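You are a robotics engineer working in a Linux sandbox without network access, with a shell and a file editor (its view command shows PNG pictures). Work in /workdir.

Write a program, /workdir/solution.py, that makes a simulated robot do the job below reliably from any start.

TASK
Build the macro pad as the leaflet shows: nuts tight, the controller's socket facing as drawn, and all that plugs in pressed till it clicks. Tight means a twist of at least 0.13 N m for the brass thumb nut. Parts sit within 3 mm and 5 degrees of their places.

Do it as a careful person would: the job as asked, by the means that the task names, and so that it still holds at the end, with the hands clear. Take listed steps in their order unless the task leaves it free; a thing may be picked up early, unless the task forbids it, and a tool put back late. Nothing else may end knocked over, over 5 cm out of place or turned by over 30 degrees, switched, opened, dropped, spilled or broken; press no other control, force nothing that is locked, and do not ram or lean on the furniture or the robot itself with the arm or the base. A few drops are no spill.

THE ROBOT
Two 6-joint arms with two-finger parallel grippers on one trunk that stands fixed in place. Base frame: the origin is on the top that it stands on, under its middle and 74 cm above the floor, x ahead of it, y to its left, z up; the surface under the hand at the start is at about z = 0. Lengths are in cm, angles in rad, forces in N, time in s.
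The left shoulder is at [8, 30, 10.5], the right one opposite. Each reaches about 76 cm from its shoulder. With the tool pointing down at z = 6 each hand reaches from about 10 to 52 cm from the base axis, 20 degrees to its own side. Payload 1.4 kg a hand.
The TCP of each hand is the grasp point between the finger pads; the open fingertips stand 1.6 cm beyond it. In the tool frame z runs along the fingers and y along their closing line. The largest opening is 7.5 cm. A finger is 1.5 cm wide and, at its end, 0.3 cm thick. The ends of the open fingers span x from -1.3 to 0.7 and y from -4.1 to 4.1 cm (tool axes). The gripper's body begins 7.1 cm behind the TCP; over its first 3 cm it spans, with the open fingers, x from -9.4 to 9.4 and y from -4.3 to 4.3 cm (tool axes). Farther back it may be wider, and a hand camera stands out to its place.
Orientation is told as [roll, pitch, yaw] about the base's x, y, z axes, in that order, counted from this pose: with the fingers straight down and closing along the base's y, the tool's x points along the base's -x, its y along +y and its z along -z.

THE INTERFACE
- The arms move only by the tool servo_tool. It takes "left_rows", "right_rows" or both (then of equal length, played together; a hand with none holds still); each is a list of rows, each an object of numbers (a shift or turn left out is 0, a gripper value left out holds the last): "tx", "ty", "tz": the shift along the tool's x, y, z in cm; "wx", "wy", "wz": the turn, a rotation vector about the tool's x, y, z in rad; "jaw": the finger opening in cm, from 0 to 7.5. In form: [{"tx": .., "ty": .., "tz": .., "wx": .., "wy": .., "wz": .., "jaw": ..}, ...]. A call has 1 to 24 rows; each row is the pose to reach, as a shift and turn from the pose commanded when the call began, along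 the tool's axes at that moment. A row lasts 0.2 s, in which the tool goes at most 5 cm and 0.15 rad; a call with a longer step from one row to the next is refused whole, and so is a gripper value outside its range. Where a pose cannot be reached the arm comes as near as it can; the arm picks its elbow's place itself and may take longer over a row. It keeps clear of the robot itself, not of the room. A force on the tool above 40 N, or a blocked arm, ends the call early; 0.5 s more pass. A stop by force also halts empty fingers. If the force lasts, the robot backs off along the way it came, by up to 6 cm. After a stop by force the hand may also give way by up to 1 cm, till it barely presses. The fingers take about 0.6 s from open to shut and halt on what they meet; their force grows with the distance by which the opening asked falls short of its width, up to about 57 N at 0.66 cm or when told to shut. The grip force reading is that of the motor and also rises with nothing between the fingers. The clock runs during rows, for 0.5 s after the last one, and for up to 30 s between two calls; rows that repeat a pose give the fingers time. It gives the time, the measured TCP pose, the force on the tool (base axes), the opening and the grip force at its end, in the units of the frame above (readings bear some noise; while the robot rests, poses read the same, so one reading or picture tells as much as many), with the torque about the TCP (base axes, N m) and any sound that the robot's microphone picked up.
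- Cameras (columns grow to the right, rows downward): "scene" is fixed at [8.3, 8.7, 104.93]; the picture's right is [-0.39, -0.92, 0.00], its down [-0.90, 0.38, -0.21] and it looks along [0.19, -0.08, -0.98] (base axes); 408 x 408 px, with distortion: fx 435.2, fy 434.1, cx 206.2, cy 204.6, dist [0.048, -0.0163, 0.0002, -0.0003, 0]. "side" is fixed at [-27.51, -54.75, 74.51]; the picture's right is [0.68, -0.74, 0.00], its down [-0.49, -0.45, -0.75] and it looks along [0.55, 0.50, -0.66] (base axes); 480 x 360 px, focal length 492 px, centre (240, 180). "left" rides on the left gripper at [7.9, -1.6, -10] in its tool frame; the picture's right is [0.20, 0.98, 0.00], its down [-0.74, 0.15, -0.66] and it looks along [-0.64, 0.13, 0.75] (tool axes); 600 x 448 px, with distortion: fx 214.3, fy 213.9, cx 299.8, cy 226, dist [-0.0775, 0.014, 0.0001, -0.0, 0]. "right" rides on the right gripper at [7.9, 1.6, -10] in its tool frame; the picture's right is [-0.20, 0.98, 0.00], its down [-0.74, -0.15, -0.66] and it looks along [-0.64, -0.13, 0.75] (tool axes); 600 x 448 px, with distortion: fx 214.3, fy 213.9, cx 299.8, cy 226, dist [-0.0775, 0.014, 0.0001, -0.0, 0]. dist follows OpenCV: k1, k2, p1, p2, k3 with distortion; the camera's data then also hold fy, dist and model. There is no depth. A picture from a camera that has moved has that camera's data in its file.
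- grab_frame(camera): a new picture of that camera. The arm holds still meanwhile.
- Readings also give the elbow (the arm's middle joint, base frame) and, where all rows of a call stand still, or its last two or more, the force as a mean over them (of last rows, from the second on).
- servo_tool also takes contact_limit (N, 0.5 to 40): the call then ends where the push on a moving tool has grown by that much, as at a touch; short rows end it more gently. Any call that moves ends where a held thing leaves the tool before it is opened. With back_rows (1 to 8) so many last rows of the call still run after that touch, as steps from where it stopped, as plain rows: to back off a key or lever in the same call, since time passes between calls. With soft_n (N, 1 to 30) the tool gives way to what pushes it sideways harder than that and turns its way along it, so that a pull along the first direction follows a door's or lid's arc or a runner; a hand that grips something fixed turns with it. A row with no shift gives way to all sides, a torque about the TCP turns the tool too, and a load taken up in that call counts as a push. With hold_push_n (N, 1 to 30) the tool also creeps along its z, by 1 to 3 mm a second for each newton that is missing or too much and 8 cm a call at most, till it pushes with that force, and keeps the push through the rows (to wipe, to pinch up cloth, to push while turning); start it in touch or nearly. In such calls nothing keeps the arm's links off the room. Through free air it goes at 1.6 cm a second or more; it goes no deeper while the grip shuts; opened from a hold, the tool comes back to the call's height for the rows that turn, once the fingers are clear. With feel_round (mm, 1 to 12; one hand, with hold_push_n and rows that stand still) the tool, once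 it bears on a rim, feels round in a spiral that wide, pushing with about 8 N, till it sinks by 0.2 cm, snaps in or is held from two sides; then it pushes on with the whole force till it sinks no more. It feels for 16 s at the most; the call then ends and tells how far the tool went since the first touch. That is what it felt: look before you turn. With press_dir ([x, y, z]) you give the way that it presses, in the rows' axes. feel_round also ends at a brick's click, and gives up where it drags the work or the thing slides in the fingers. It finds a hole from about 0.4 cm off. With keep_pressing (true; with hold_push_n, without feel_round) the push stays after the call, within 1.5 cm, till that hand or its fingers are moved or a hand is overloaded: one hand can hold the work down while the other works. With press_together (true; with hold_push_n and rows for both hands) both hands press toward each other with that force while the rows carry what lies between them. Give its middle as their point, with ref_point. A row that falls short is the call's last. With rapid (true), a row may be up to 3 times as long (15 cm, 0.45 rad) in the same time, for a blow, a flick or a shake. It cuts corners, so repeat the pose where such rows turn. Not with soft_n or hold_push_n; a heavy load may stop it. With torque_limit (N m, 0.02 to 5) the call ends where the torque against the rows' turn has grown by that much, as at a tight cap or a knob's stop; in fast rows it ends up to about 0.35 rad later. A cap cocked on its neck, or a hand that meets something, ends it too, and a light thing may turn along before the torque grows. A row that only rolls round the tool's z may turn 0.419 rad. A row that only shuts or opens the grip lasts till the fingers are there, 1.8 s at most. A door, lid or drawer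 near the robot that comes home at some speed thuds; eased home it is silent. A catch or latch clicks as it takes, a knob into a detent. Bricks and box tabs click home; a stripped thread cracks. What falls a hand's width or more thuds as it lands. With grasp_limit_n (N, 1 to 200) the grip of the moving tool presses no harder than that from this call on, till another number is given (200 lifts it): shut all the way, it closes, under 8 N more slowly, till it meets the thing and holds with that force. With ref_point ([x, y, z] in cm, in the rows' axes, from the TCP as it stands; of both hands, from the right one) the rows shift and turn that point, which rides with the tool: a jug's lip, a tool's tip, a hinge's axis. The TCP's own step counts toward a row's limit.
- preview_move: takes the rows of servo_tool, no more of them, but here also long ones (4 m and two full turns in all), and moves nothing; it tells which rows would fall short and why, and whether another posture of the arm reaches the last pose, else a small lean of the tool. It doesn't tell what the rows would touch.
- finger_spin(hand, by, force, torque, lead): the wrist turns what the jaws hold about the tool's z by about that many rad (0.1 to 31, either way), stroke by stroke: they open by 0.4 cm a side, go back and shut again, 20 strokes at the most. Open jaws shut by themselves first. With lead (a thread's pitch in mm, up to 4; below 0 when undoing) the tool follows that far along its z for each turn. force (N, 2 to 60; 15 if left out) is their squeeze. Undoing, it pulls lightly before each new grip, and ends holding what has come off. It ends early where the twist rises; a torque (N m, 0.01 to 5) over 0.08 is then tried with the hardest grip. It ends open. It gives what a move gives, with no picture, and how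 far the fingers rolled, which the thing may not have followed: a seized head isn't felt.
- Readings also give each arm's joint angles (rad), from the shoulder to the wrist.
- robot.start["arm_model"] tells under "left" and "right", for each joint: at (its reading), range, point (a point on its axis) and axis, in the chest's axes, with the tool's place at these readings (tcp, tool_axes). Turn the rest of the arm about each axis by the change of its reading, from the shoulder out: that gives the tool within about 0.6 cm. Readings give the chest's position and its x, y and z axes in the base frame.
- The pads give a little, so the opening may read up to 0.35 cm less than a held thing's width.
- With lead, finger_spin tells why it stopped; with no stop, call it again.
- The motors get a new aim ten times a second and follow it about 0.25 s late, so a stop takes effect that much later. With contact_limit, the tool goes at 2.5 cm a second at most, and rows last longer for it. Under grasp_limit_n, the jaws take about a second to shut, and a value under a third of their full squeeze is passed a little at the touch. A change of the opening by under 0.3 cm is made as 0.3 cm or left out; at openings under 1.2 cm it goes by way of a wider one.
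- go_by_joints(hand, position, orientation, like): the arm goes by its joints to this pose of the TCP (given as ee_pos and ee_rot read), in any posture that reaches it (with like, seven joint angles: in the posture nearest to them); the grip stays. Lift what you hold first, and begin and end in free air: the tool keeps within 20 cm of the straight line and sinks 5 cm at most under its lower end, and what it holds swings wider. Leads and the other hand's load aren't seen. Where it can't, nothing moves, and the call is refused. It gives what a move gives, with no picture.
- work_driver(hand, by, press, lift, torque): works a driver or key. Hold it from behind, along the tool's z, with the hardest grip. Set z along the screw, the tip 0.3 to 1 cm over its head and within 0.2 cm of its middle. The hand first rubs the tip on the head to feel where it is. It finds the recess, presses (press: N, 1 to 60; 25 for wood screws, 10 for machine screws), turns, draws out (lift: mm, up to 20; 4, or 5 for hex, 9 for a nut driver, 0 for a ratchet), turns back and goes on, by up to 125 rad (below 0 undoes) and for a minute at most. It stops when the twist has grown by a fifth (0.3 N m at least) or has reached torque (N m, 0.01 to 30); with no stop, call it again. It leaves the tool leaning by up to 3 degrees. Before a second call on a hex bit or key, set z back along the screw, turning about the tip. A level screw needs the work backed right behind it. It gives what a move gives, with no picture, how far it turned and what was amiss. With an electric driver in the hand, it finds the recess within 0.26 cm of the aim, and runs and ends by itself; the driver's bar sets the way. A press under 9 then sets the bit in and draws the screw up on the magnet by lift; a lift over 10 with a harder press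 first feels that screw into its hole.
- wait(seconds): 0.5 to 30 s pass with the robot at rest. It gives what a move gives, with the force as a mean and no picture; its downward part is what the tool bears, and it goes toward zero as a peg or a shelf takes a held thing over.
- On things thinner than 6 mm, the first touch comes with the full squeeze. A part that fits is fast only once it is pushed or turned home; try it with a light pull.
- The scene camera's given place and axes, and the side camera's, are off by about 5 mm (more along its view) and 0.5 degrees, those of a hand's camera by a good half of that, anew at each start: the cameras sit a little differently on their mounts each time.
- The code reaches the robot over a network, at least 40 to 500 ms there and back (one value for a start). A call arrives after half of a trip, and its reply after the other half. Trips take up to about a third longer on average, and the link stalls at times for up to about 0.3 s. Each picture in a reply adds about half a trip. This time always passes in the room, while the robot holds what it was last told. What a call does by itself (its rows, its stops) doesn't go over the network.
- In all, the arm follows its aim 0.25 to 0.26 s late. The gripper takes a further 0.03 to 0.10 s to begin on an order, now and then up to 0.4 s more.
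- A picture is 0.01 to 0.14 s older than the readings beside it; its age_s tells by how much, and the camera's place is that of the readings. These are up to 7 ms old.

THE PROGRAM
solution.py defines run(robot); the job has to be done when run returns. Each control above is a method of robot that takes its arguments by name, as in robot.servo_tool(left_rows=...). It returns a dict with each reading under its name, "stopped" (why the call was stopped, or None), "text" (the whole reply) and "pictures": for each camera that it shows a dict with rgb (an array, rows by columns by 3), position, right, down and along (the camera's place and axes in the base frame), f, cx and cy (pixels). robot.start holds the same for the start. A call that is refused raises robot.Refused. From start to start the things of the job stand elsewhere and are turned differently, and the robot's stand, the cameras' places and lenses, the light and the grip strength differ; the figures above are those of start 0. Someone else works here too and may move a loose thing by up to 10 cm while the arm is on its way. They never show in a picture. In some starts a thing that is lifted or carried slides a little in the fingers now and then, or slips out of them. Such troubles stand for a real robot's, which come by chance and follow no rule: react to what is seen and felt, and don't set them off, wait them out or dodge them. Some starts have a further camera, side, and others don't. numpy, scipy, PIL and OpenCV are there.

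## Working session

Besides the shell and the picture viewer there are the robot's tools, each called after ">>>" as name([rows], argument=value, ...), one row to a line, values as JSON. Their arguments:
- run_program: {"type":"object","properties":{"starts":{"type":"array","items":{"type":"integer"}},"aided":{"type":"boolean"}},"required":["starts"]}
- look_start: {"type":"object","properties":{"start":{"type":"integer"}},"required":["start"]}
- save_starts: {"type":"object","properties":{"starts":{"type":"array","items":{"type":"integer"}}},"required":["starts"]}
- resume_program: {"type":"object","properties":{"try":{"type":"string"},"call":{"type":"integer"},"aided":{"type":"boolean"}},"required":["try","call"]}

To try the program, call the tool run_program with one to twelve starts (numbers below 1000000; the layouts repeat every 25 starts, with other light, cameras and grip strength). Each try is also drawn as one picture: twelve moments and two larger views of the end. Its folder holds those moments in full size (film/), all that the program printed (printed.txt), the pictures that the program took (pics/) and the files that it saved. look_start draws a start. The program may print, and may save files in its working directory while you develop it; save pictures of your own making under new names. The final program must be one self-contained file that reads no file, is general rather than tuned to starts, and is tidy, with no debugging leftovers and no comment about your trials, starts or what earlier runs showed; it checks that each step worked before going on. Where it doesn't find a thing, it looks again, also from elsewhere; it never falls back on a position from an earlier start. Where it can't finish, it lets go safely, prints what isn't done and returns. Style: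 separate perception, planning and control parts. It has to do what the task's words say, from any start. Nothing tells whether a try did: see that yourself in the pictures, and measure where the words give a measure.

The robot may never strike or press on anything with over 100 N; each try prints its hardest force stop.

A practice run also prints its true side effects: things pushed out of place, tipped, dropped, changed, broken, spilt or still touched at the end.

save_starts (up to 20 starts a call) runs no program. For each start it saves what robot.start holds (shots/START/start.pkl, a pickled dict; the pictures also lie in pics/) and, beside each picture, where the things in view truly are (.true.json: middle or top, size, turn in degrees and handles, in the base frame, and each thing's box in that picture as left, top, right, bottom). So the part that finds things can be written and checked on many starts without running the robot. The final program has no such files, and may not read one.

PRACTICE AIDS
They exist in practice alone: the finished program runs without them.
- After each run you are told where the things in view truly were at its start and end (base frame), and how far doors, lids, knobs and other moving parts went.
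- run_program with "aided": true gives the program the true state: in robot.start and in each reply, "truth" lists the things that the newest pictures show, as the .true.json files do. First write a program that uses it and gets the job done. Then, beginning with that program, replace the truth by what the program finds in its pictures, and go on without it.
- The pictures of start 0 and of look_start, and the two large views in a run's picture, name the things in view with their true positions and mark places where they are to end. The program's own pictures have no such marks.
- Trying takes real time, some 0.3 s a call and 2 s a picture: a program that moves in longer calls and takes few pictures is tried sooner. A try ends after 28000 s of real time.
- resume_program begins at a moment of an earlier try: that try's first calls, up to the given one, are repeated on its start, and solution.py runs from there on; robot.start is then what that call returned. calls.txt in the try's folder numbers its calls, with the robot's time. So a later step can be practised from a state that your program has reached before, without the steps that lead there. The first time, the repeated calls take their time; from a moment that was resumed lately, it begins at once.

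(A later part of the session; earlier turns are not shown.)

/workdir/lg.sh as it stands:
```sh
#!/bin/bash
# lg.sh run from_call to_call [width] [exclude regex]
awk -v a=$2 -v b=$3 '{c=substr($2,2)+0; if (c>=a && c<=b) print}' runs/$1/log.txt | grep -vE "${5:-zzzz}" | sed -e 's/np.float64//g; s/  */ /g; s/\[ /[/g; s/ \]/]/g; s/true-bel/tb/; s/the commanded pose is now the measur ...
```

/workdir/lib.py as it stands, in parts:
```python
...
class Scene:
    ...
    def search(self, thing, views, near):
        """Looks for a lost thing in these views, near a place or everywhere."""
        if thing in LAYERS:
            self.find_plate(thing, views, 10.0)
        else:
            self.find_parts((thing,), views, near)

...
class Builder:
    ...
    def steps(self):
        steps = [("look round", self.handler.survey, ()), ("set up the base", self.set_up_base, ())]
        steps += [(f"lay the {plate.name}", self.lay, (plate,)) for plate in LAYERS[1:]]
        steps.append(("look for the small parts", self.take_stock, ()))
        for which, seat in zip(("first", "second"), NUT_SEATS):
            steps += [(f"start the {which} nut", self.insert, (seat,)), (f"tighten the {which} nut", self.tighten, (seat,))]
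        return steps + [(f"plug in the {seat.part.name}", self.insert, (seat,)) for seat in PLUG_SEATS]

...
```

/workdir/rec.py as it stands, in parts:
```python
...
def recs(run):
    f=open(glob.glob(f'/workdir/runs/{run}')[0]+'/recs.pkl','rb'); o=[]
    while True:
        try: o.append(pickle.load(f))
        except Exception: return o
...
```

```bash
cd /workdir; ./lg.sh 061_start39 0 70 200
```

```text
 843.5 c1 take display [42.37 -20.03 0.] y113 t0.0 right cost 0.0 yaw 0 at [0. 0. 1.98] pitch 0 fit=True touch=False
 846.8 c2 play 12 {'tx': 20.71, 'ty': -23.14, 'tz': -2.05, 'wx': 0.01, 'wy': 0.0, 'wz': -0.26, 'jaw': 3.86} [] [42.3 -19.97 6.54] w3.88 gf0.1 F[-2.0, -0.6, -0.1]
 846.8 c3 confirm [-0.32 0.05 0. 0. 0. 8.88] tb [-0.05 0.34 0.01] dy-8 tilt0 ['ay 0.87']
 848.9 c5 play 2 {'tx': 0.46, 'ty': -0.05, 'tz': 1.97, 'wx': 0.0, 'wy': 0.01, 'wz': -0.16} [] [42.33 -20.14 4.24] w3.88 gf0.0 F[-0.9, -0.7, -1.1]
 849.9 c6 play 1 {'tx': 0.26, 'ty': -0.02, 'tz': 0.87, 'wx': 0.01, 'wy': 0.0, 'wz': 0.0} [] [42.49 -20.38 3.54] w3.88 gf0.1 F[2.3, 0.8, 0.1]
 850.7 c7 play 1 {'tx': -0.05, 'ty': 0.02, 'tz': 0.17, 'wx': -0.0, 'wy': 0.0, 'wz': 0.0} [] [42.48 -20.51 3.4] w3.88 gf0.0 F[-0.8, 0.5, -1.2]
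 851.6 c8 play 1 {'tx': -0.16, 'ty': -0.06, 'tz': 0.02, 'wx': -0.0, 'wy': 0.0, 'wz': 0.0} [] [42.45 -20.31 3.47] w3.88 gf0.0 F[-0.5, 0.4, 0.2]
 852.5 c9 play 1 {'tx': 0.03, 'ty': 0.02, 'tz': 0.09, 'wx': -0.0, 'wy': -0.0, 'wz': -0.01} [] [42.54 -20.42 3.47] w3.88 gf0.0 F[1.0, 0.3, 0.9]
 853.8 c10 play 3 {'tx': -0.08, 'ty': 0.03, 'tz': 1.4, 'wx': -0.0, 'wy': 0.0, 'wz': -0.0} [] [42.29 -20.35 2.06] w3.88 gf0.0 F[-0.9, -0.8, 0.4]
 854.6 c11 play 1 {'tx': 0.08, 'ty': -0.14, 'tz': -0.04, 'wx': 0.0, 'wy': -0.0, 'wz': -0.0} [] [42.4 -20.37 2.] w3.88 gf0.1 F[-0.5, 0.0, 0.4]
 855.5 c12 play 1 {'tx': 0.0, 'ty': -0.06, 'tz': -0.1, 'wx': 0.0, 'wy': 0.0, 'wz': -0.0} [] [42.56 -20.3 2.1] w3.88 gf0.1 F[-1.0, -0.4, 0.1]
 856.4 c13 play 1 {'tx': -0.02, 'ty': 0.12, 'tz': 0.01, 'wx': -0.0, 'wy': -0.0, 'wz': -0.0} [] [42.47 -20.34 1.96] w3.88 gf0.1 F[0.9, 0.0, 0.5]
 857.2 c14 play 1 {'tx': -0.01, 'ty': 0.03, 'tz': -0.13, 'wx': 0.0, 'wy': 0.0, 'wz': 0.0} [] [42.41 -20.33 1.99] w3.88 gf0.1 F[0.2, 0.8, 0.1]
 859.0 c15 play 1 {'jaw': 0.0} ['grasp_limit_n'] [42.31 -20.31 2.02] w3.0 gf6.6 F[-3.6, -1.6, -0.4]
 860.4 c16 play 1 {'jaw': 0.0} ['grasp_limit_n'] [42.37 -20.34 2.09] w2.89 gf49.2 F[-0.4, -0.2, -0.2]
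 860.4 c16 shut w2.89 tips 0.53 moved 0.10
 860.4 c16 closed w2.89 gf49.2 F[-0.4, -0.2, -0.2] [-0.05 0.07 -0.11 -0.27 -0.01 -0.23]
 862.1 c17 play 5 {'tx': -0.08, 'ty': 0.07, 'tz': -3.43, 'wx': 0.0, 'wy': 0.0, 'wz': -0.0} [] [42.38 -20.26 5.18] w2.89 gf48.8 F[-0.1, -0.6, -0.2]
 862.1 c18 in hand ok 6/30 [0.75 -0. -0. 0. 0. -0.] tb [0.13 -0.02 0.13] dy2 tilt1
 862.1 c18 taken w2.89 gf48.8 F[-0.1, -0.6, -0.2] held [0.58 -0. -0.12 -0. 0. 0.] tb [0.14 -0.02 0.13] dy2 tilt1
 867.4 c19 play 21 {'tx': -29.27, 'ty': 13.2, 'tz': -1.09, 'wx': -0.02, 'wy': 0.0, 'wz': 1.99} [] [15.8 -2.63 7.07] w2.89 gf48.6 F[0.1, -0.1, 0.0]
 867.4 c20 in hand NO 12/22 [0.6 -0. -0. 0. 0. -0.] tb [-0.08 0.03 0.23] dy1 tilt1
 867.4 c20 pad 126/138 good=True [-0.18 -0. -0.01 -0.35]
 868.6 c21 play 1 {'tx': 0.11, 'ty': 0.1, 'tz': 0.98, 'wx': 0.01, 'wy': 0.01, 'wz': 0.01} [] [15.69 -2.61 6.15] w2.89 gf48.6 F[0.4, -0.6, 1.3]
 869.7 c22 play 2 {'tx': -0.02, 'ty': 0.08, 'tz': 1.34, 'wx': -0.0, 'wy': 0.0, 'wz': 0.0} [] [15.66 -2.56 4.72] w2.89 gf48.9 F[-0.3, 0.4, 0.2]
 871.1 c23 play 4 {} ['hold_push_n', 'press_dir'] [15.69 -2.46 4.37] w2.89 gf48.6 F[0.1, 0.8, 2.0]
 871.1 c24 in hand NO 13/22 [0.01 -0. 0. 0. 0. -0.] tb [-0.16 0.07 0.14] dy2 tilt1
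 871.1 c24 pad 92/109 good=True [-0.13 -0.06 -0.02 -0.58]
 871.1 c24 rim [0.07 0.47 0.18] held moved [-0.05 -0.01 0.07] w2.89 gf48.6 F[0.1, 0.8, 2.0] tb [-0.2 0.08 0.21] dy2 tilt1 yaw 0 True err -0.14
 871.1 c24 seek True 0
 873.0 c25 play 4 {} ['hold_push_n', 'press_dir'] [15.63 -2.42 4.33] w2.89 gf49.0 F[0.9, -0.2, 10.1]
 874.4 c26 play 4 {} ['hold_push_n', 'press_dir'] [15.59 -2.4 4.24] w2.89 gf48.4 F[2.1, -0.6, 17.7]
 875.9 c27 play 4 {} ['hold_push_n', 'press_dir'] [15.57 -2.41 4.16] w2.89 gf48.5 F[2.9, -2.6, 24.1]
 877.4 c28 play 4 {} ['hold_push_n', 'press_dir'] [15.62 -2.46 4.3] w2.89 gf49.1 F[0.3, -2.2, 7.4]
 877.4 c28 home False [0.02 0.53 0.11] w2.89 gf49.1 F[0.3, -2.2, 7.4] tb [-0.14 0.04 0.27] dy1 tilt2
 878.4 c29 play 1 {'jaw': 3.4} ['grasp_limit_n'] [15.51 -2.72 3.63] w3.38 gf0.8 F[0.8, -1.7, 5.2]
 879.7 c30 play 3 {'tx': 0.11, 'ty': -0.03, 'tz': -2.89, 'wx': -0.0, 'wy': -0.0, 'wz': -0.0} [] [15.66 -2.53 5.32] w3.38 gf0.1 F[0.1, -0.3, -1.7]
 880.7 c31 play 1 {'jaw': 0.6} [] [15.69 -2.49 5.4] w0.57 gf0.0 F[-0.2, -0.2, -0.3]
 881.6 c32 play 1 {'tx': -0.64, 'ty': 0.03, 'tz': 0.24, 'wx': -0.0, 'wy': -0.01, 'wz': -0.0} [] [15.99 -2.4 5.34] w0.57 gf0.1 F[-0.5, -0.8, -0.3]
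 882.5 c33 play 1 {'tx': -0.32, 'ty': -0.02, 'tz': 0.18, 'wx': 0.0, 'wy': -0.0, 'wz': -0.0} [] [16.31 -2.43 5.33] w0.57 gf0.0 F[1.1, 0.2, 0.4]
 883.3 c34 play 1 {'tx': -0.0, 'ty': 0.05, 'tz': 0.19, 'wx': 0.0, 'wy': 0.0, 'wz': -0.01} [] [16.34 -2.33 5.2] w0.57 gf0.1 F[0.4, 0.8, -0.6]
 884.2 c35 play 1 {'tx': 0.04, 'ty': -0.04, 'tz': 0.05, 'wx': 0.01, 'wy': 0.01, 'wz': 0.0} [] [16.35 -2.43 5.04] w0.57 gf0.1 F[-1.5, -1.7, -2.5]
 885.7 c36 play 4 {} ['hold_push_n', 'press_dir'] [16.29 -2.39 3.97] w0.57 gf0.2 F[0.7, -0.2, 9.4]
 887.1 c37 play 4 {} ['hold_push_n', 'press_dir'] [16.21 -2.35 3.91] w0.57 gf0.1 F[0.1, -1.5, 17.4]
 888.6 c38 play 4 {} ['hold_push_n', 'press_dir'] [16.2 -2.35 3.84] w0.57 gf0.3 F[2.8, -2.2, 25.4]
 890.0 c39 play 4 {} ['hold_push_n', 'press_dir'] [16.23 -2.4 3.98] w0.57 gf0.3 F[-0.8, -2.6, 8.3]
 890.0 c39 TOP False [0.61 0.5 -0.21] w0.57 gf0.3 F[-0.8, -2.6, 8.3] tb [1.16 0.08 -0.] dy-2 tilt177
 891.1 c40 play 1 {'tx': -0.01, 'ty': 0.04, 'tz': -1.78, 'wx': 0.02, 'wy': -0.0, 'wz': 0.01} [] [16.46 -2.41 4.25] w0.57 gf0.1 F[-1.2, -1.8, -0.1]
 892.0 c41 play 1 {'tx': 0.17, 'ty': 0.03, 'tz': -1.23, 'wx': -0.02, 'wy': 0.0, 'wz': -0.0} [] [16.21 -2.46 4.99] w0.57 gf0.2 F[-0.9, 0.3, -0.1]
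 892.9 c42 play 1 {'tx': -0.09, 'ty': 0.06, 'tz': -0.49, 'wx': -0.02, 'wy': -0.0, 'wz': -0.0} [] [16.38 -2.26 5.59] w0.57 gf0.0 F[-0.3, -0.2, 0.1]
 893.8 c43 play 1 {'tx': 0.09, 'ty': -0.1, 'tz': 0.12, 'wx': 0.0, 'wy': 0.01, 'wz': 0.0} [] [16.23 -2.35 5.6] w0.57 gf0.1 F[-0.2, -0.4, -1.0]
 894.6 c44 play 1 {'tx': -0.08, 'ty': -0.03, 'tz': 0.13, 'wx': 0.0, 'wy': -0.0, 'wz': 0.0} [] [16.35 -2.37 5.57] w0.57 gf0.0 F[0.9, -0.6, -0.2]
 895.7 c45 play 1 {'jaw': 3.86} [] [16.34 -2.42 5.48] w3.88 gf0.1 F[0.0, 0.1, -0.2]
 896.8 c46 play 2 {'tx': -0.01, 'ty': 0.05, 'tz': 1.22, 'wx': 0.0, 'wy': 0.0, 'wz': 0.0} [] [16.26 -2.35 4.45] w3.88 gf0.1 F[-0.9, -1.2, -0.5]
 897.6 c47 play 1 {'tx': -0.04, 'ty': -0.04, 'tz': 0.17, 'wx': 0.0, 'wy': -0.0, 'wz': -0.0} [] [16.39 -2.27 4.43] w3.88 gf0.1 F[-0.3, 1.0, 0.4]
 898.5 c48 play 1 {'tx': 0.1, 'ty': -0.1, 'tz': 0.15, 'wx': 0.01, 'wy': 0.0, 'wz': -0.0} [] [16.29 -2.38 4.17] w3.88 gf0.2 F[-0.2, -1.0, -0.6]
 899.3 c49 play 1 {'tx': -0.02, 'ty': 0.0, 'tz': -0.11, 'wx': -0.0, 'wy': -0.01, 'wz': -0.0} [] [16.31 -2.34 4.17] w3.88 gf0.0 F[1.2, 2.1, 0.3]
 900.2 c50 play 1 {'tx': 0.01, 'ty': -0.03, 'tz': -0.11, 'wx': -0.0, 'wy': 0.0, 'wz': 0.0} [] [16.34 -2.39 4.17] w3.88 gf0.1 F[0.3, 0.6, 0.1]
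 903.3 c51 play 1 {'jaw': 0.0} ['grasp_limit_n'] [16.35 -2.46 4.19] w0.0 gf16.3 F[0.1, 0.0, 1.0]
 904.2 c52 play 1 {'jaw': 0.0} ['grasp_limit_n'] [16.35 -2.46 4.19] w0.0 gf15.6 F[0.3, 0.3, -0.4]
 904.2 c52 shut w0.0 tips 2.63 moved 0.01
 904.2 c52 TROUBLE the fingers have missed the display [  'insert', 'press_home', 'close_on']
 904.2 c52 fingers [16.35 -2.46 4.19] y-172 t179.7 w0.0 gf15.6 F[0.3, 0.3, -0.4]
 904.2 c52 EXCEPTION (arm, part, frame, grasp, part.top + 0.3), 0.0
 ~~~~~~~~~~~~~~~~~~~~~^^^^^^^^^^^^^^^^^^^^^^^^^^^^^^^^^^^^^^^^^
 File "/workdir/snap/191924/prog.py", line 2960, in <lambda>
 new = lambda *a, **k: f(old, *a, **k); new.__name__ = name
 ~^^^^^^^^^^^^^^
 File "/workdir/snap/191924/prog.py", line 3044, in _
 r = old(H, arm, thing, frame, grasp, rise)
 File "/workdir/snap/191924/prog.py", line 2462, in close_on
 raise Trouble(f"the fingers have missed the {thing.name}")
prog.Trouble: the fingers have missed the display

 904.2 c52 end real 82.75180220603943
```

```bash
cd /workdir && ./lg.sh 059_start47 600 706 220; for d in runs/046* runs/059*; do awk '/=====/{s=$5" "$6" "$7" "$8" "$9} /  home /{print s, $0}' $d/log.txt; done | sed -e 's/np.float64//g; s/  */ /g; s/plug in the//; s/(real//' > tmp/homes.txt; grep display tmp/homes.txt | cut -c1-130
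```

```text
1068.8 c600 home True [-0.08 -0.05 0.01] w1.37 gf59.2 F[-0.9, 0.6, 6.1] tb [0.11 0.09 0.07] dy0 tilt2
1072.4 c602 ===== 17 plug in the blue switch (real 2317 s, cpu 45)
1072.4 c602 take blue switch [21.13 -0.33 0.] y-7 t0.0 right cost 0.0 yaw 0 at [0. 0. 2.4] pitch 0 fit=True touch=False
1079.7 c605 confirm [0.22 -0.01 0. 0. 0. -2.32] tb [-0.04 -0.04 0.05] dy1 tilt0 ['ch 0.93']
1088.2 c611 shut w1.4 tips 0.78 moved -0.17
1088.2 c611 closed w1.4 gf59.0 F[-0.6, 0.8, 0.4] [0.04 -0.12 0.06 0.1 -0.07 0.1]
1090.0 c613 in hand NO 9/16 [-0.01 0. -0. -0. -0. 0.] tb [-0.01 0.06 0.24] dy1 tilt4
1090.0 c613 taken w1.4 gf59.2 F[0.3, 0.6, -0.4] held [0.03 0. 0.06 0. 0. 0.] tb [-0.01 0.05 0.23] dy1 tilt4
1097.8 c616 in hand ok 12/16 [-0.01 0. -0. -0. 0. 0.] tb [0.15 0.07 0.18] dy0 tilt5
1097.8 c616 pad 149/155 good=True [0.02 0.03 -0.07 -0.3]
1102.6 c620 in hand NO 10/16 [0.04 0. 0. -0. -0. 0.] tb [0.18 0.07 0.23] dy0 tilt4
1102.6 c620 pad 127/131 good=True [0.06 0.04 -0.05 -0.21]
1102.6 c620 rim [-0. 0.24 0.26] held moved [-0.05 -0.01 0.06] w1.4 gf59.1 F[0.8, -0.6, 4.6] tb [0.21 0.05 0.29] dy0 tilt4 yaw 0 True err -0.18
1102.6 c620 seek True 0
1110.0 c624 home False [-0.16 0.22 0.21] w1.4 gf59.1 F[-1.2, -1.6, 5.5] tb [0.07 0.06 0.34] dy0 tilt3
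1125.2 c635 TOP False [-0.01 0.2 0.96] w0.61 gf0.1 F[-3.2, -1.3, 7.2] tb [0.2 0.23 -0.61] dy0 tilt23
1136.1 c643 shut w1.22 tips 2.52 moved 0.16
1141.7 c647 shut w1.48 tips 2.03 moved -0.11
1147.3 c651 shut w1.44 tips 2.18 moved 0.15
1152.8 c655 shut w1.48 tips 2.27 moved 0.07
1152.8 c655 closed w1.48 gf59.2 F[-0.6, 0.3, 0.3] [0.12 0.04 -0.04 -0.17 -0.01 -0.11]
1154.4 c657 in hand NO 5/23 [0.5 -0. -0. 0. 0. -0.] tb [0.21 0.11 0.29] dy3 tilt35
1154.4 c657 pad 148/149 good=True [0.01 0.01 -0.07 -0.24]
1161.7 c663 in hand NO 4/23 [0.51 -0. -0. 0. 0. -0.] tb [0.23 0.19 0.31] dy2 tilt35
1161.7 c663 pad 126/126 good=True [-0.04 0.06 -0.07 -0.41]
1161.7 c663 rim [-0.16 -0.7 0.5] held moved [0.02 0. -0.04] w1.48 gf59.2 F[-0.9, 0.3, 7.1] tb [0.21 0.2 0.27] dy2 tilt35 yaw 2 True err -0.04
1185.0 c673 seek True 10 [0.02 0.01 0.45] [-0.08 -0.12 0.46] [-0.12 -0.04 0.46] [-0.09 0.03 0.49] [0.01 -0.06 0.48] [-0.02 0.16 0.44] [0.03 -0.11 0.47] [-0.19 -0.03 0.49] [-0.15 -0.26 0.48] [0.08 0.05 0.22]
1191.8 c677 home False [0.01 0.03 0.13] w1.48 gf58.8 F[-4.0, -1.5, 4.9] tb [0.11 0.1 0.35] dy1 tilt32
1206.8 c688 TOP False [0.15 -0.15 0.85] w0.54 gf0.1 F[-2.2, -0.3, 7.0] tb [0.21 -0.11 -0.47] dy-2 tilt24
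1216.4 c696 shut w1.48 tips 2.17 moved -0.18
1222.2 c700 shut w1.22 tips 2.41 moved 0.18
1222.2 c700 closed w1.22 gf50.5 F[-0.3, 1.6, 0.0] [-0.05 0.05 -0.18 0.11 -0.15 0.13]
1223.4 c701 ! ['stopped in row 3 (right hand): the held thing left the tool; ']
1223.4 c701 TROUBLE the blue switch has slipped ['insert', 'touch_rim', 'travel', 'follow', 'play']
1223.4 c701 held [16.64 -12.01 5.88] y170 t0.2 tb [-0.04 0.21 -4.33] dy1 tilt41 w0.0 gf45.3 F[0.5, 0.7, -1.2]
1226.2 c704 search blue switch 1 views: None
 display  1056.9 c617 home True [-0.05 -0.14 0.04] w2.88 gf48.2 F[-0.4, -1.0, 6.6] true-bel [0.17 0.18 0.28] dy0 tilt3
 display  792.7 c520 home True [-0.07 0.01 0.04] w2.89 gf51.2 F[-1.6, 0.3, 5.2] true-bel [-0.03 -0.08 0.14] dy-1 tilt2
 display  1174.0 c699 home True [-0.05 -0.03 0.05] w2.86 gf54.9 F[0.1, 0.2, 8.6] true-bel [0.27 0. 0.08] dy-0 tilt3
 display  874.4 c559 home True [-0.05 0.1 0. ] w2.88 gf49.6 F[-1.6, 1.1, 6.4] true-bel [ 0.12 -0.15 0.24] dy-0 tilt0
 display  907.6 c544 home True [-0.07 0.04 -0.07] w2.86 gf52.7 F[-1.5, 1.9, 8.7] true-bel [-0.03 -0.07 0.27] dy-0 tilt5
 display  901.4 c576 home False [ 0.03 -0.09 0.1 ] w2.88 gf52.9 F[-1.2, 1.1, 11.5] true-bel [-0.04 0.07 0.16] dy-0 tilt2
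 display  1486.6 c927 home True [-0.13 -0.02 0.07] w2.87 gf49.3 F[-1.2, -1.2, 5.8] true-bel [-0.04 0.25 0. ] dy-1 tilt4
 display  834.3 c516 home False [-0.09 -0.14 0.2 ] w2.89 gf50.7 F[-0.4, -2.9, 10.5] true-bel [-0.04 -0.17 0.32] dy-0 tilt4
 display  900.4 c569 home True [-0.1 0.02 -0.03] w2.89 gf49.8 F[0.6, 1.0, 8.4] true-bel [ 0.02 -0.14 0.25] dy1 tilt1
 display  988.9 c604 home True [0.08 0.09 0.05] w2.89 gf55.6 F[0.4, 1.7, 4.7] true-bel [ 0.05 -0.08 0.26] dy1 tilt3
 display  935.1 c590 home True [ 0.15 0.04 -0.08] w2.88 gf53.4 F[-1.5, 1.1, 6.6] true-bel [0.02 0.19 0.37] dy-0 tilt3
 display  866.4 c547 home True [ 0.1 -0.08 0.02] w2.87 gf52.8 F[0.5, 1.1, 6.2] true-bel [ 0.3 -0.02 0.12] dy-0 tilt0
 display  797.2 c515 home True [-0.04 -0.12 -0.02] w2.88 gf52.1 F[-0.2, 0.3, 6.7] true-bel [ 0.25 -0.08 0.19] dy0 tilt1
 display  796.8 c513 home True [-0.03 -0.01 0.06] w2.86 gf47.4 F[-1.3, 2.1, 4.3] true-bel [-0.06 -0.02 0.09] dy-0 tilt5
 display  872.3 c550 home False [-0.07 0.51 0.15] w2.89 gf50.1 F[0.0, -2.5, 9.1] true-bel [-0. 0.02 0.18] dy0 tilt0
 display  908.5 c582 home False [ 0.31 -0.47 0. ] w2.89 gf49.7 F[0.0, -2.5, 9.0] true-bel [-0.09 0.04 0.34] dy-0 tilt1
 display  964.5 c552 home False [0.16 0.01 0.04] w2.88 gf49.4 F[-1.2, 2.2, 8.4] true-bel [-0.04 0.03 0.24] dy-1 tilt4
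 display  1019.7 c592 home False [0.19 0.05 0.13] w2.9 gf48.3 F[-2.5, 0.9, 10.1] true-bel [-0.05 0.04 0.17] dy-0 tilt3
 display  1121.2 c657 home True [ 0.29 -0. 0.03] w2.88 gf52.1 F[-0.2, -0.6, 7.6] true-bel [0.04 0.16 0.18] dy-1 tilt1
 display  921.6 c581 home False [ 0.22 -0.07 -0.01] w2.83 gf55.5 F[-2.3, 1.1, 8.9] true-bel [-0.04 -0.1 0.33] dy-0 tilt8
 display  869.4 c552 home False [ 0.18 0.12 -0.01] w2.88 gf49.9 F[-2.3, 2.2, 10.7] true-bel [-0.22 0.1 0.36] dy-1 tilt2
 display  962.3 c555 home False [0.1 0.11 0.02] w2.85 gf53.6 F[-0.3, 0.5, 11.2] true-bel [-0.04 0.02 0.14] dy1 tilt6
 display  964.7 c535 home True [-0.11 -0.1 0.05] w2.88 gf54.7 F[0.8, -2.1, 3.5] true-bel [ 0.04 -0.07 0.12] dy-1 tilt1
 display  810.0 c555 home False [0.16 0.01 0.13] w2.88 gf50.4 F[-0.3, -0.9, 3.1] true-bel [-0.03 0.07 0.15] dy0 tilt1
 display  751.5 c471 home True [0.02 0.02 0.07] w2.89 gf49.5 F[0.5, -2.4, 6.2] true-bel [-0.3 0.21 0.16] dy-1 tilt2
```

```bash
cd /workdir && for d in runs/046* runs/059*; do awk '/=====/{s=$8" "$9} /  rim /{e=$NF; o=$0} /seek True 0/{z=1; next} /  home |twirl/{if (z) print FILENAME, s, "err", e, $3, $4; z=0}' $d/log.txt; done | sed 's/runs.//; s/.log.txt//' ; python3 - <<'EOF'
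import re,glob,collections,numpy as np
E=collections.defaultdict(list)
for f in sorted(glob.glob('/workdir/runs/046*/log.txt')+glob.glob('/workdir/runs/059*/log.txt')):
    for l in open(f):
        if '=====' in l: s=re.search(r'===== \d+ (.*) \(real',l)[1].split()[-1]
        if '  rim ' in l: E[s].append(float(l.split()[-1]))
for k,v in E.items(): print(k,len(v),np.percentile(v,[0,5,25,50,75,95,100]).round(2))
EOF
```

```text
046_start21 red keycap err -0.11 home True
046_start5 nut (real err -0.57 twirl False
046_start5 controller (real err -0.14 home True
046_start7 nut (real err -0.57 twirl False
046_start7 display (real err -0.15 home True
059_start35 knob (real err -0.46 home True
059_start39 display (real err -0.13 home False
059_start39 display (real err -0.26 home False
059_start39 yellow keycap err -0.24 home True
059_start39 blue keycap err -0.25 home True
059_start43 controller (real err -0.18 home True
059_start47 blue switch err -0.18 home False
059_start49 nut (real err -0.59 twirl False
nut 44 [-0.59 -0.49  0.05  0.08  0.12  0.19  0.22]
controller 24 [-0.18 -0.13  0.06  0.12  0.2   0.26  0.3 ]
display 27 [-0.26 -0.16 -0.05  0.07  0.11  0.15  0.16]
switch 108 [-0.22 -0.11 -0.    0.05  0.11  0.57  0.6 ]
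keycap 84 [-0.25 -0.11 -0.04  0.01  0.07  0.15  0.84]
knob 16 [-0.46 -0.25 -0.04  0.01  0.05  0.09  0.12]
```

```bash
cd /workdir && ./lg.sh 059_start40 835 906 260; ./lg.sh 059_start40 0 600 600 | grep -E "finds|search"
```

```text
1377.3 c835 ! ['heard: snap']
1378.8 c836 home True [-0.1 0.08 0.03] w1.66 gf52.8 F[0.5, 0.4, 4.4] tb [-0.11 -0.16 0.13] dy-0 tilt1
1381.4 c838 ===== 20 plug in the green keycap (real 2953 s, cpu 44)
1458.9 c871 tour 15 views
1458.9 c871 search green keycap 15 views: None
1458.9 c871 TROUBLE the green keycap is not to be seen [ 'insert', 'fetch', 'uncover', 'locate']
1540.9 c905 tour 15 views
1540.9 c905 search green keycap 15 views: None
1540.9 c905 TROUBLE the green keycap is not to be seen [ 'insert', 'fetch', 'uncover', 'locate']
 73.2 c35 finds red keycap 0.96 [34. -29.]; knob 0.96 [18. -32.]; yellow switch 0.95 [13. -42.]; yellow keycap 0.95 [24. -22.]; green switch 0.95 [27. -38.]; blue keycap 0.94 [34. -7.]; red switch 0.92 [46. -27.]; nut 0.92 [30. -8.]; nut 0.87 [26. -33.]; controller 0.87 [20. -50.]; display 0.86 [7. -9.]; blue switch 0.79 [21. -36.]; knob 0.73 [24. -7.];
 210.4 c132 search spacer 1 views: [36.1 -49.53 1.12] y90 t9.9 tb [-0.12 -0.07 -0.02] dy-0 tilt12
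 433.9 c260 finds yellow keycap 0.98 [24. -22.]; yellow switch 0.98 [13. -42.]; knob 0.96 [18. -32.]; red keycap 0.96 [34. -29.]; green switch 0.95 [27. -38.]; nut 0.93 [25. -33.]; blue switch 0.91 [21. -37.]; red switch 0.90 [46. -27.]; display 0.86 [7. -9.]; controller 0.82 [19. -50.]; blue keycap 0.80 [34. -7.]; nut 0.76 [30. -8.];
```

```bash
cd /workdir && ./lg.sh 059_start42 100 170 230; echo; ./lg.sh 059_start45 55 145 230 "permits"
```

```text
 176.9 c101 in hand ok 67/68 [0.1 -0. 0.05 0.32 -0.61 -0.25] tb [0.26 0.33 0.04] dy-0 tilt1
 176.9 c101 taken w1.06 gf58.1 F[0.1, 0.7, -0.5] held [-0.01 -0. -0.11 -0.32 -0.61 0.25] tb [0.25 0.34 0.04] dy-0 tilt1
 184.8 c104 in hand ok 69/69 [0.08 0.03 -0.02 0.32 0.52 0.34] tb [0.07 -0.12 0.03] dy0 tilt1
 184.8 c104 pad 92/93 good=True [0.01 -0. -0.09 0.04]
 195.3 c109 wiggle [0.19 0.08 -0.77 0.17 -0.81 0.1] w1.06 gf58.6 F[-0.4, -0.5, -0.6]
 196.4 c111 in hand ok 69/69 [0.19 0.03 -0.01 0.65 0.17 0.25] tb [0.19 -0.07 0.02] dy-0 tilt1
 196.4 c111 thread True (0, 0) [0.18 0.12 1.12 -0.37 -0.62 -0.26] w1.06 gf57.8 F[0.3, -0.7, -0.3]
 200.4 c115 laid True 79/86 [-0.02 0.15 0.1 -0.2 0.12 -0.23] tb [0.07 0.11 0.12] dy-0 tilt0
 200.4 c115 ===== 4 lay the spacer (real 388 s, cpu 19)
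 200.4 c115 take spacer [42.41 -62.32 0.86] y92 t14.5 right cost 3.9 yaw 180 at [0.07 0.09 0.8] pitch 18 fit=True touch=True
 208.0 c118 confirm [-0.16 -0.01 0.03 0.19 -0.08 -0.6] tb [-0.01 0.38 0.01] dy-0 tilt14 []
 214.2 c125 TROUBLE something beside the spacer is in the fingers' way ['lay', 'lower', 'fetch', 'take', 'close_on']
 214.2 c125 fingers [42.88 -62.44 3.06] y91 t167.4 w6.64 gf0.0 F[2.0, -0.5, 10.5]
 215.5 c127 take spacer [42.4 -62.36 0.85] y92 t14.6 right cost 7.0 yaw 180 at [4.8 0.09 0.74] pitch 15 fit=True touch=True
 218.1 c129 confirm [0.28 0.08 0.13 -0.19 -0.04 -0.29] tb [-0.13 0.19 -0.1] dy-0 tilt14 []
 224.2 c136 TROUBLE something beside the spacer is in the fingers' way ['lay', 'lower', 'fetch', 'take', 'close_on']
 224.2 c136 fingers [42.59 -57.35 2.87] y91 t178.5 w6.64 gf0.0 F[2.1, -1.4, 6.1]
 225.5 c138 take spacer [42.36 -62.32 0.88] y92 t14.7 right cost 4.3 yaw 180 at [1.67 0.09 0.78] pitch 19 fit=True touch=True
 228.1 c140 confirm [0.12 -0.02 0.05 -0.34 -0.08 -0.85] tb [-0.06 0.2 -0.03] dy-1 tilt14 []
 232.1 c144 TROUBLE something beside the spacer is in the fingers' way ['lay', 'lower', 'fetch', 'take', 'close_on']
 232.1 c144 fingers [42.73 -60.5 3.09] y90 t166.8 w6.64 gf0.1 F[1.7, -0.5, 7.0]
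 233.3 c146 take spacer [42.34 -62.28 0.9] y91 t14.7 right cost 4.7 yaw 180 at [-1.53 0.09 0.74] pitch 19 fit=True touch=True
 235.6 c148 confirm [0.03 0.08 0.01 0.39 -0.24 -0.76] tb [-0.04 0.36 -0.04] dy-1 tilt14 []
 242.2 c155 TROUBLE something beside the spacer is in the fingers' way ['lay', 'lower', 'fetch', 'take', 'close_on']
 242.2 c155 fingers [42.61 -63.81 3.1] y90 t167.1 w6.64 gf0.0 F[2.8, 0.7, 6.4]
 243.4 c157 take spacer [42.3 -62.27 0.91] y91 t14.7 right cost 4.8 yaw 180 at [3.27 0.09 0.78] pitch 19 fit=True touch=True
 245.9 c159 confirm [0.23 0.18 -0.05 -0.1 -0.22 -0.69] tb [-0.08 0.25 -0.02] dy-0 tilt14 []
 252.3 c166 TROUBLE something beside the spacer is in the fingers' way ['lay', 'lower', 'fetch', 'take', 'close_on']
 252.3 c166 fingers [42.51 -58.84 3.05] y90 t167.4 w6.66 gf0.1 F[1.8, -0.4, 9.9]
 252.3 c166 GAVE UP
 256.4 c169 end real 482 s

 117.1 c56 in hand ok 94/101 [0.02 0. -0.02 0.38 -0.19 0.02] tb [-0.11 0.04 -0.04] dy-0 tilt0
 117.1 c56 thread True (0, 0) [0. 0.07 1.45 -0.31 -0.01 0.08] w5.54 gf14.5 F[0.6, 0.4, 1.0]
 121.5 c60 laid True 130/133 [-0.23 -0.07 -0.01 -0.57 0.12 0.12] tb [-0. 0.22 0.01] dy-0 tilt0
 121.5 c60 ===== 3 lay the circuit board (real 231 s, cpu 17)
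 121.5 c60 take circuit board [25.12 -73.93 0.82] y-176 t15.4 right cost 6.6 yaw 0 at [-1.6 -0.08 0.74] pitch 15 fit=True touch=True
 126.2 c62 confirm [0.13 0.09 -0.07 -1.69 -0.09 0.07] tb [-0.11 0.17 0.19] dy0 tilt15 []
 133.2 c68 TROUBLE something beside the circuit board is in the fingers' way ['lay', 'lower', 'fetch', 'take', 'close_on']
 133.2 c68 fingers [26.6 -74.48 2.82] y3 t179.6 w6.55 gf0.0 F[-0.1, -2.2, 6.8]
 134.9 c70 take circuit board [25.07 -73.95 0.76] y-176 t15.5 right cost 10.9 yaw 0 at [-3.2 -0.08 0.81] pitch 16 fit=True touch=True
 137.7 c72 confirm [-0.06 -0.41 -0.06 -2.17 -0.31 0.96] tb [-0.23 0.01 0.11] dy-1 tilt17 []
 156.5 c84 TROUBLE the fingers have missed the circuit board ['lay', 'lower', 'fetch', 'take', 'close_on']
 156.5 c84 fingers [28.11 -71.68 1.65] y5 t173.8 w1.3 gf13.1 F[-1.6, 5.7, 2.3]
 160.1 c87 take circuit board [25.07 -73.9 0.76] y-176 t15.6 right cost 11.1 yaw 0 at [-4.8 -0.08 0.81] pitch 16 fit=True touch=True
 163.0 c89 confirm NO tb [-0.18 3.95 1.25] dy-4 tilt81 []
 163.0 c89 search circuit board 1 views: None
 172.6 c93 tour 2 views
 172.6 c93 search circuit board 2 views: [25.15 -69.33 6.2] y179 t24.6 tb [-0.27 -0.49 -4.14] dy1 tilt81
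 172.6 c93 take circuit board [25.15 -69.33 6.2] y179 t24.6 right cost 4.3 yaw 180 at [-0.02 0.04 -0.17] pitch 27 fit=True touch=False
 177.3 c95 confirm NO tb [-0.27 -0.49 -4.14] dy1 tilt81 []
 177.3 c95 search circuit board 1 views: None
 184.5 c99 tour 2 views
 184.5 c99 search circuit board 2 views: [25.17 -71.05 2.76] y180 t82.5 tb [-0.27 -0.06 0.02] dy0 tilt81
 184.5 c99 SHOVE circuit board [25.17 -71.05 2.76] y180 t82.5 0.6 right [array([25.24, -73.17, 1.86]), array([25.15, -70.42, 1.86])] [-0.07 2. -0.]
 194.2 c102 confirm NO tb [-0.27 -0.06 0.02] dy0 tilt81 []
 194.2 c102 shoved tb [-0.27 -0.06 0.02] dy0 tilt81
 194.2 c102 search circuit board 1 views: None
 203.8 c106 tour 2 views
 203.8 c106 search circuit board 2 views: [25.14 -71.15 2.52] y-180 t81.5 tb [-0.23 0.04 0.24] dy-0 tilt81
 203.8 c106 SHOVE circuit board [25.14 -71.15 2.52] y-180 t81.5 0.5 right [array([25.17, -73.31, 1.86]), array([25.13, -70.56, 1.86])] [-0.03 2. -0.]
 211.4 c108 confirm NO tb [-0.23 0.04 0.24] dy-0 tilt81 []
 211.4 c108 shoved tb [-0.23 0.04 0.24] dy-0 tilt81
 211.4 c108 search circuit board 1 views: None
 221.0 c112 tour 2 views
 221.0 c112 search circuit board 2 views: [24.95 -71.17 2.56] y-180 t81.9 tb [-0.04 0.06 0.21] dy-0 tilt81
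 221.0 c112 SHOVE circuit board [24.95 -71.17 2.56] y-180 t81.9 0.5 right [array([24.84, -73.31, 1.86]), array([24.98, -70.56, 1.86])] [0.1 2. -0.]
 229.7 c115 confirm NO tb [-0.04 0.06 0.21] dy-0 tilt81 []
 229.7 c115 shoved tb [-0.04 0.06 0.21] dy-0 tilt81
 229.7 c115 search circuit board 1 views: None
 236.5 c119 tour 2 views
 236.5 c119 search circuit board 2 views: None
 287.2 c142 tour 11 views
 287.2 c142 search circuit board 11 views: None
 287.2 c142 TROUBLE the circuit board is not to be seen ['lay', 'lower', 'fetch', 'uncover', 'locate']
 287.2 c142 search circuit board 1 views: None
```

```bash
cd /workdir && ./lg.sh 059_start51 640 660 230; ./lg.sh 059_start51 735 790 230; ./lg.sh 059_start51 0 600 600 | grep -E "finds|table"
```

```text
 951.4 c641 confirm [-0.2 -0. 0. 0. 0. 1.45] true ? ['ap 0.95']
 960.1 c651 shut w2.33 tips 0.14 moved -0.23
 960.1 c651 closed w2.33 gf51.9 F[-0.9, -0.4, -0.2] [-0.1 0.02 0.22 0.26 0.13 0.17]
 961.9 c653 in hand ok 27/29 [0.03 -0.01 0.01 0. -0. -0.] true ?
 961.9 c653 taken w2.29 gf51.8 F[2.7, 0.8, -0.9] held [0.01 -0. 0.24 0. -0. 0.] true ?
 961.9 c653 put green keycap [36. -16. 0.] y96 t0.0
 964.3 c654 ! ['stopped in row 8 (right hand): the held thing left the tool; ']
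 964.3 c654 TROUBLE the green keycap has slipped ['put_aside', 'put_down', 'travel', 'follow', 'play']
 964.3 c654 held [43.66 -14.51 7.27] y96 t0.3 true ? w0.0 gf37.5 F[-1.5, -1.7, -1.3]
 966.4 c657 search green keycap 1 views: [52.78 -15.76 0.] y28 t0.0 true ?
 966.4 c657 take green keycap [52.78 -15.76 0.] y28 t0.0 right cost 2.2 yaw 90 at [0. 0.61 1.96] pitch 23 fit=False touch=False
 969.0 c659 confirm NO true ? ['ap 0.95']
 969.0 c659 take green keycap [51.62 -16.79 0.] y29 t0.0 right cost 2.5 yaw 90 at [0. 0. 1.91] pitch 0 fit=True touch=False
1059.1 c738 in hand ok 13/16 [-0.16 -0. 0.01 0. 0. -0.] true ?
1059.1 c738 pad 137/143 good=True [0.02 -0.01 -0.08 0.03]
1059.1 c738 rim [0.23 0.29 0.33] held moved [-0.17 0. 0.03] w1.63 gf53.0 F[-0.2, -0.5, 3.3] true ? yaw 0 True err 0.02
1061.3 c739 seek True 1 [0.14 0.05 0.13]
1062.7 c740 ! ['heard: snap']
1064.0 c741 home True [0.2 0.05 0.01] w1.63 gf53.1 F[-1.2, 2.0, 4.7] true ?
1066.2 c743 ===== 22 plug in the knob (real 2391 s, cpu 49)
1066.2 c743 take knob [50.39 -65.44 0.] y1 t0.0 right cost 4.5 yaw 15 at [-0.97 -0.26 1.88] pitch 40 fit=False touch=False
1069.6 c744 ! ["right hand out of reach, approached as far as the arm can: row 12 (row 12: the arm can't take that pose from this posture; short by 0.9 cm and 0.017 rad)"]
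1070.4 c746 confirm [-0.52 0.07 0. 0. 0. -0.] true ? ['ob 0.83']
1081.3 c758 shut w0.0 tips 0.21 moved 0.11
1081.3 c758 TROUBLE the fingers have missed the knob ['insert', 'fetch', 'put_aside', 'take', 'close_on']
1081.3 c758 fingers [48.83 -65.58 1.77] y-164 t140.0 w0.0 gf0.1 F[-0.1, 1.0, 0.9]
1083.7 c761 take knob [49.88 -65.39 0.] y7 t0.0 right cost 4.2 yaw -165 at [-0.79 -0.21 1.93] pitch 32 fit=False touch=False
1085.8 c762 ! ["right hand out of reach, approached as far as the arm can: row 5 (row 5: the arm can't take that pose from this posture; short by 0.2 cm and 0.105 rad)"]
1086.6 c763 ! ["right hand out of reach, approached as far as the arm can: row 1 (row 1: the arm can't take that pose from this posture; short by 0.8 cm and 0.07 rad)"]
1087.7 c764 ! ["right hand out of reach, approached as far as the arm can: row 2 (row 2: the arm can't take that pose from this posture; short by 0.5 cm and 0.052 rad)"]
1088.7 c765 ! ["right hand out of reach, approached as far as the arm can: row 2 (row 2: the arm can't take that pose from this posture; short by 0.7 cm and 0.052 rad)"]
1089.7 c766 ! ["right hand out of reach, approached as far as the arm can: row 2 (row 2: the arm can't take that pose from this posture; short by 0.2 cm and 0.052 rad)"]
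1090.8 c767 ! ["right hand out of reach, approached as far as the arm can: row 2 (row 2: the arm can't take that pose from this posture; short by 0.5 cm and 0.087 rad)"]
1091.5 c768 ! ["right hand out of reach, approached as far as the arm can: row 1 (row 1: the arm can't take that pose from this posture; short by 0.4 cm and 0.052 rad)"]
1092.3 c769 ! ["right hand out of reach, approached as far as the arm can: row 1 (row 1: the arm can't take that pose from this posture; short by 0.7 cm and 0.052 rad)"]
1093.1 c770 ! ["right hand out of reach, approached as far as the arm can: row 1 (row 1: the arm can't take that pose from this posture; short by 0.3 cm and 0.07 rad)"]
1093.1 c770 TROUBLE the arm did not get there ['insert', 'fetch', 'put_aside', 'take', 'follow']
1093.1 c770 SWING [47.09 -64.84 6.94] y132 t156.1
1094.9 c771 swung 0.4464264356819758
1094.9 c771 take knob [49.88 -65.39 0.] y7 t0.0 right cost 5.0 yaw -165 at [-0.59 -0.16 1.96] pitch 23 fit=False touch=False
1099.2 c773 confirm NO true ? []
1100.3 c775 confirm NO true ? []
1101.4 c776 search knob 1 views: None
1113.6 c783 tour 3 views
1113.6 c783 search knob 3 views: [51.3 -64.76 0.] y5 t0.0 true ?
1113.6 c783 TROUBLE there is no way to move the knob [  'insert', 'fetch', 'put_aside']
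1113.6 c783 TROUBLE there is no way to move the knob [  'insert', 'fetch', 'put_aside']
1113.6 c783 TROUBLE there is no way to move the knob [  'insert', 'fetch', 'put_aside']
1113.6 c783 GAVE UP
1113.6 c783 DONE
1118.8 c784 end real 2460 s
 69.4 c35 table -76.0 -1 leaflet 50.0
 69.4 c35 finds yellow switch 0.98 [34. -42.]; yellow keycap 0.97 [32. -29.]; red keycap 0.97 [16. -10.]; knob 0.94 [51. -65.]; display 0.94 [31. -63.]; red switch 0.93 [29. -22.]; blue switch 0.93 [24. -62.]; green keycap 0.92 [56. -15.]; blue keycap 0.91 [47. -44.]; nut 0.91 [30. -34.]; green switch 0.89 [18. -41.]; nut 0.82 [31. -18.]; controller 0.68 [6. -52.];
 301.0 c184 table -76.0 -1 leaflet 50.0
 301.0 c184 finds yellow switch 0.99 [34. -42.]; yellow keycap 0.96 [32. -29.]; green keycap 0.96 [56. -15.]; red switch 0.94 [29. -22.]; display 0.92 [31. -63.]; blue keycap 0.92 [47. -44.]; red keycap 0.90 [16. -10.]; blue switch 0.90 [24. -62.]; controller 0.88 [6. -52.]; nut 0.87 [30. -34.]; green switch 0.87 [18. -41.]; nut 0.83 [31. -18.]; knob 0.80 [50. -65.];
```

```bash
cd /workdir && python3 - <<'EOF'
import cv2,glob
from rec import *
ims=[]
for s in (40,42,45,51):
    im=cv2.imread(f'runs/059_start{s}/film.png'); print(im.shape)
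import pickle
for s in (40,):
    R=recs(f'059_start{s}')
    seen={}
    for r in R:
        for t in r['truth']:
            if 'green keycap' in t['name'] or 'knob' in t['name']: seen.setdefault(t['name'],[]).append((r['call'],t['centre'],t['tilt']))
    for k,v in seen.items(): print(k,len(v),v[:3],v[-3:])
EOF
ls runs/059_start40/film
```

```text
(1000, 1280, 3)
(1000, 1280, 3)
(1000, 1280, 3)
(1000, 1280, 3)
00_0s.png
01_51s.png
02_112s.png
03_177s.png
04_286s.png
05_449s.png
06_622s.png
07_812s.png
08_1001s.png
09_1233s.png
10_1518s.png
11_1788s.png
```

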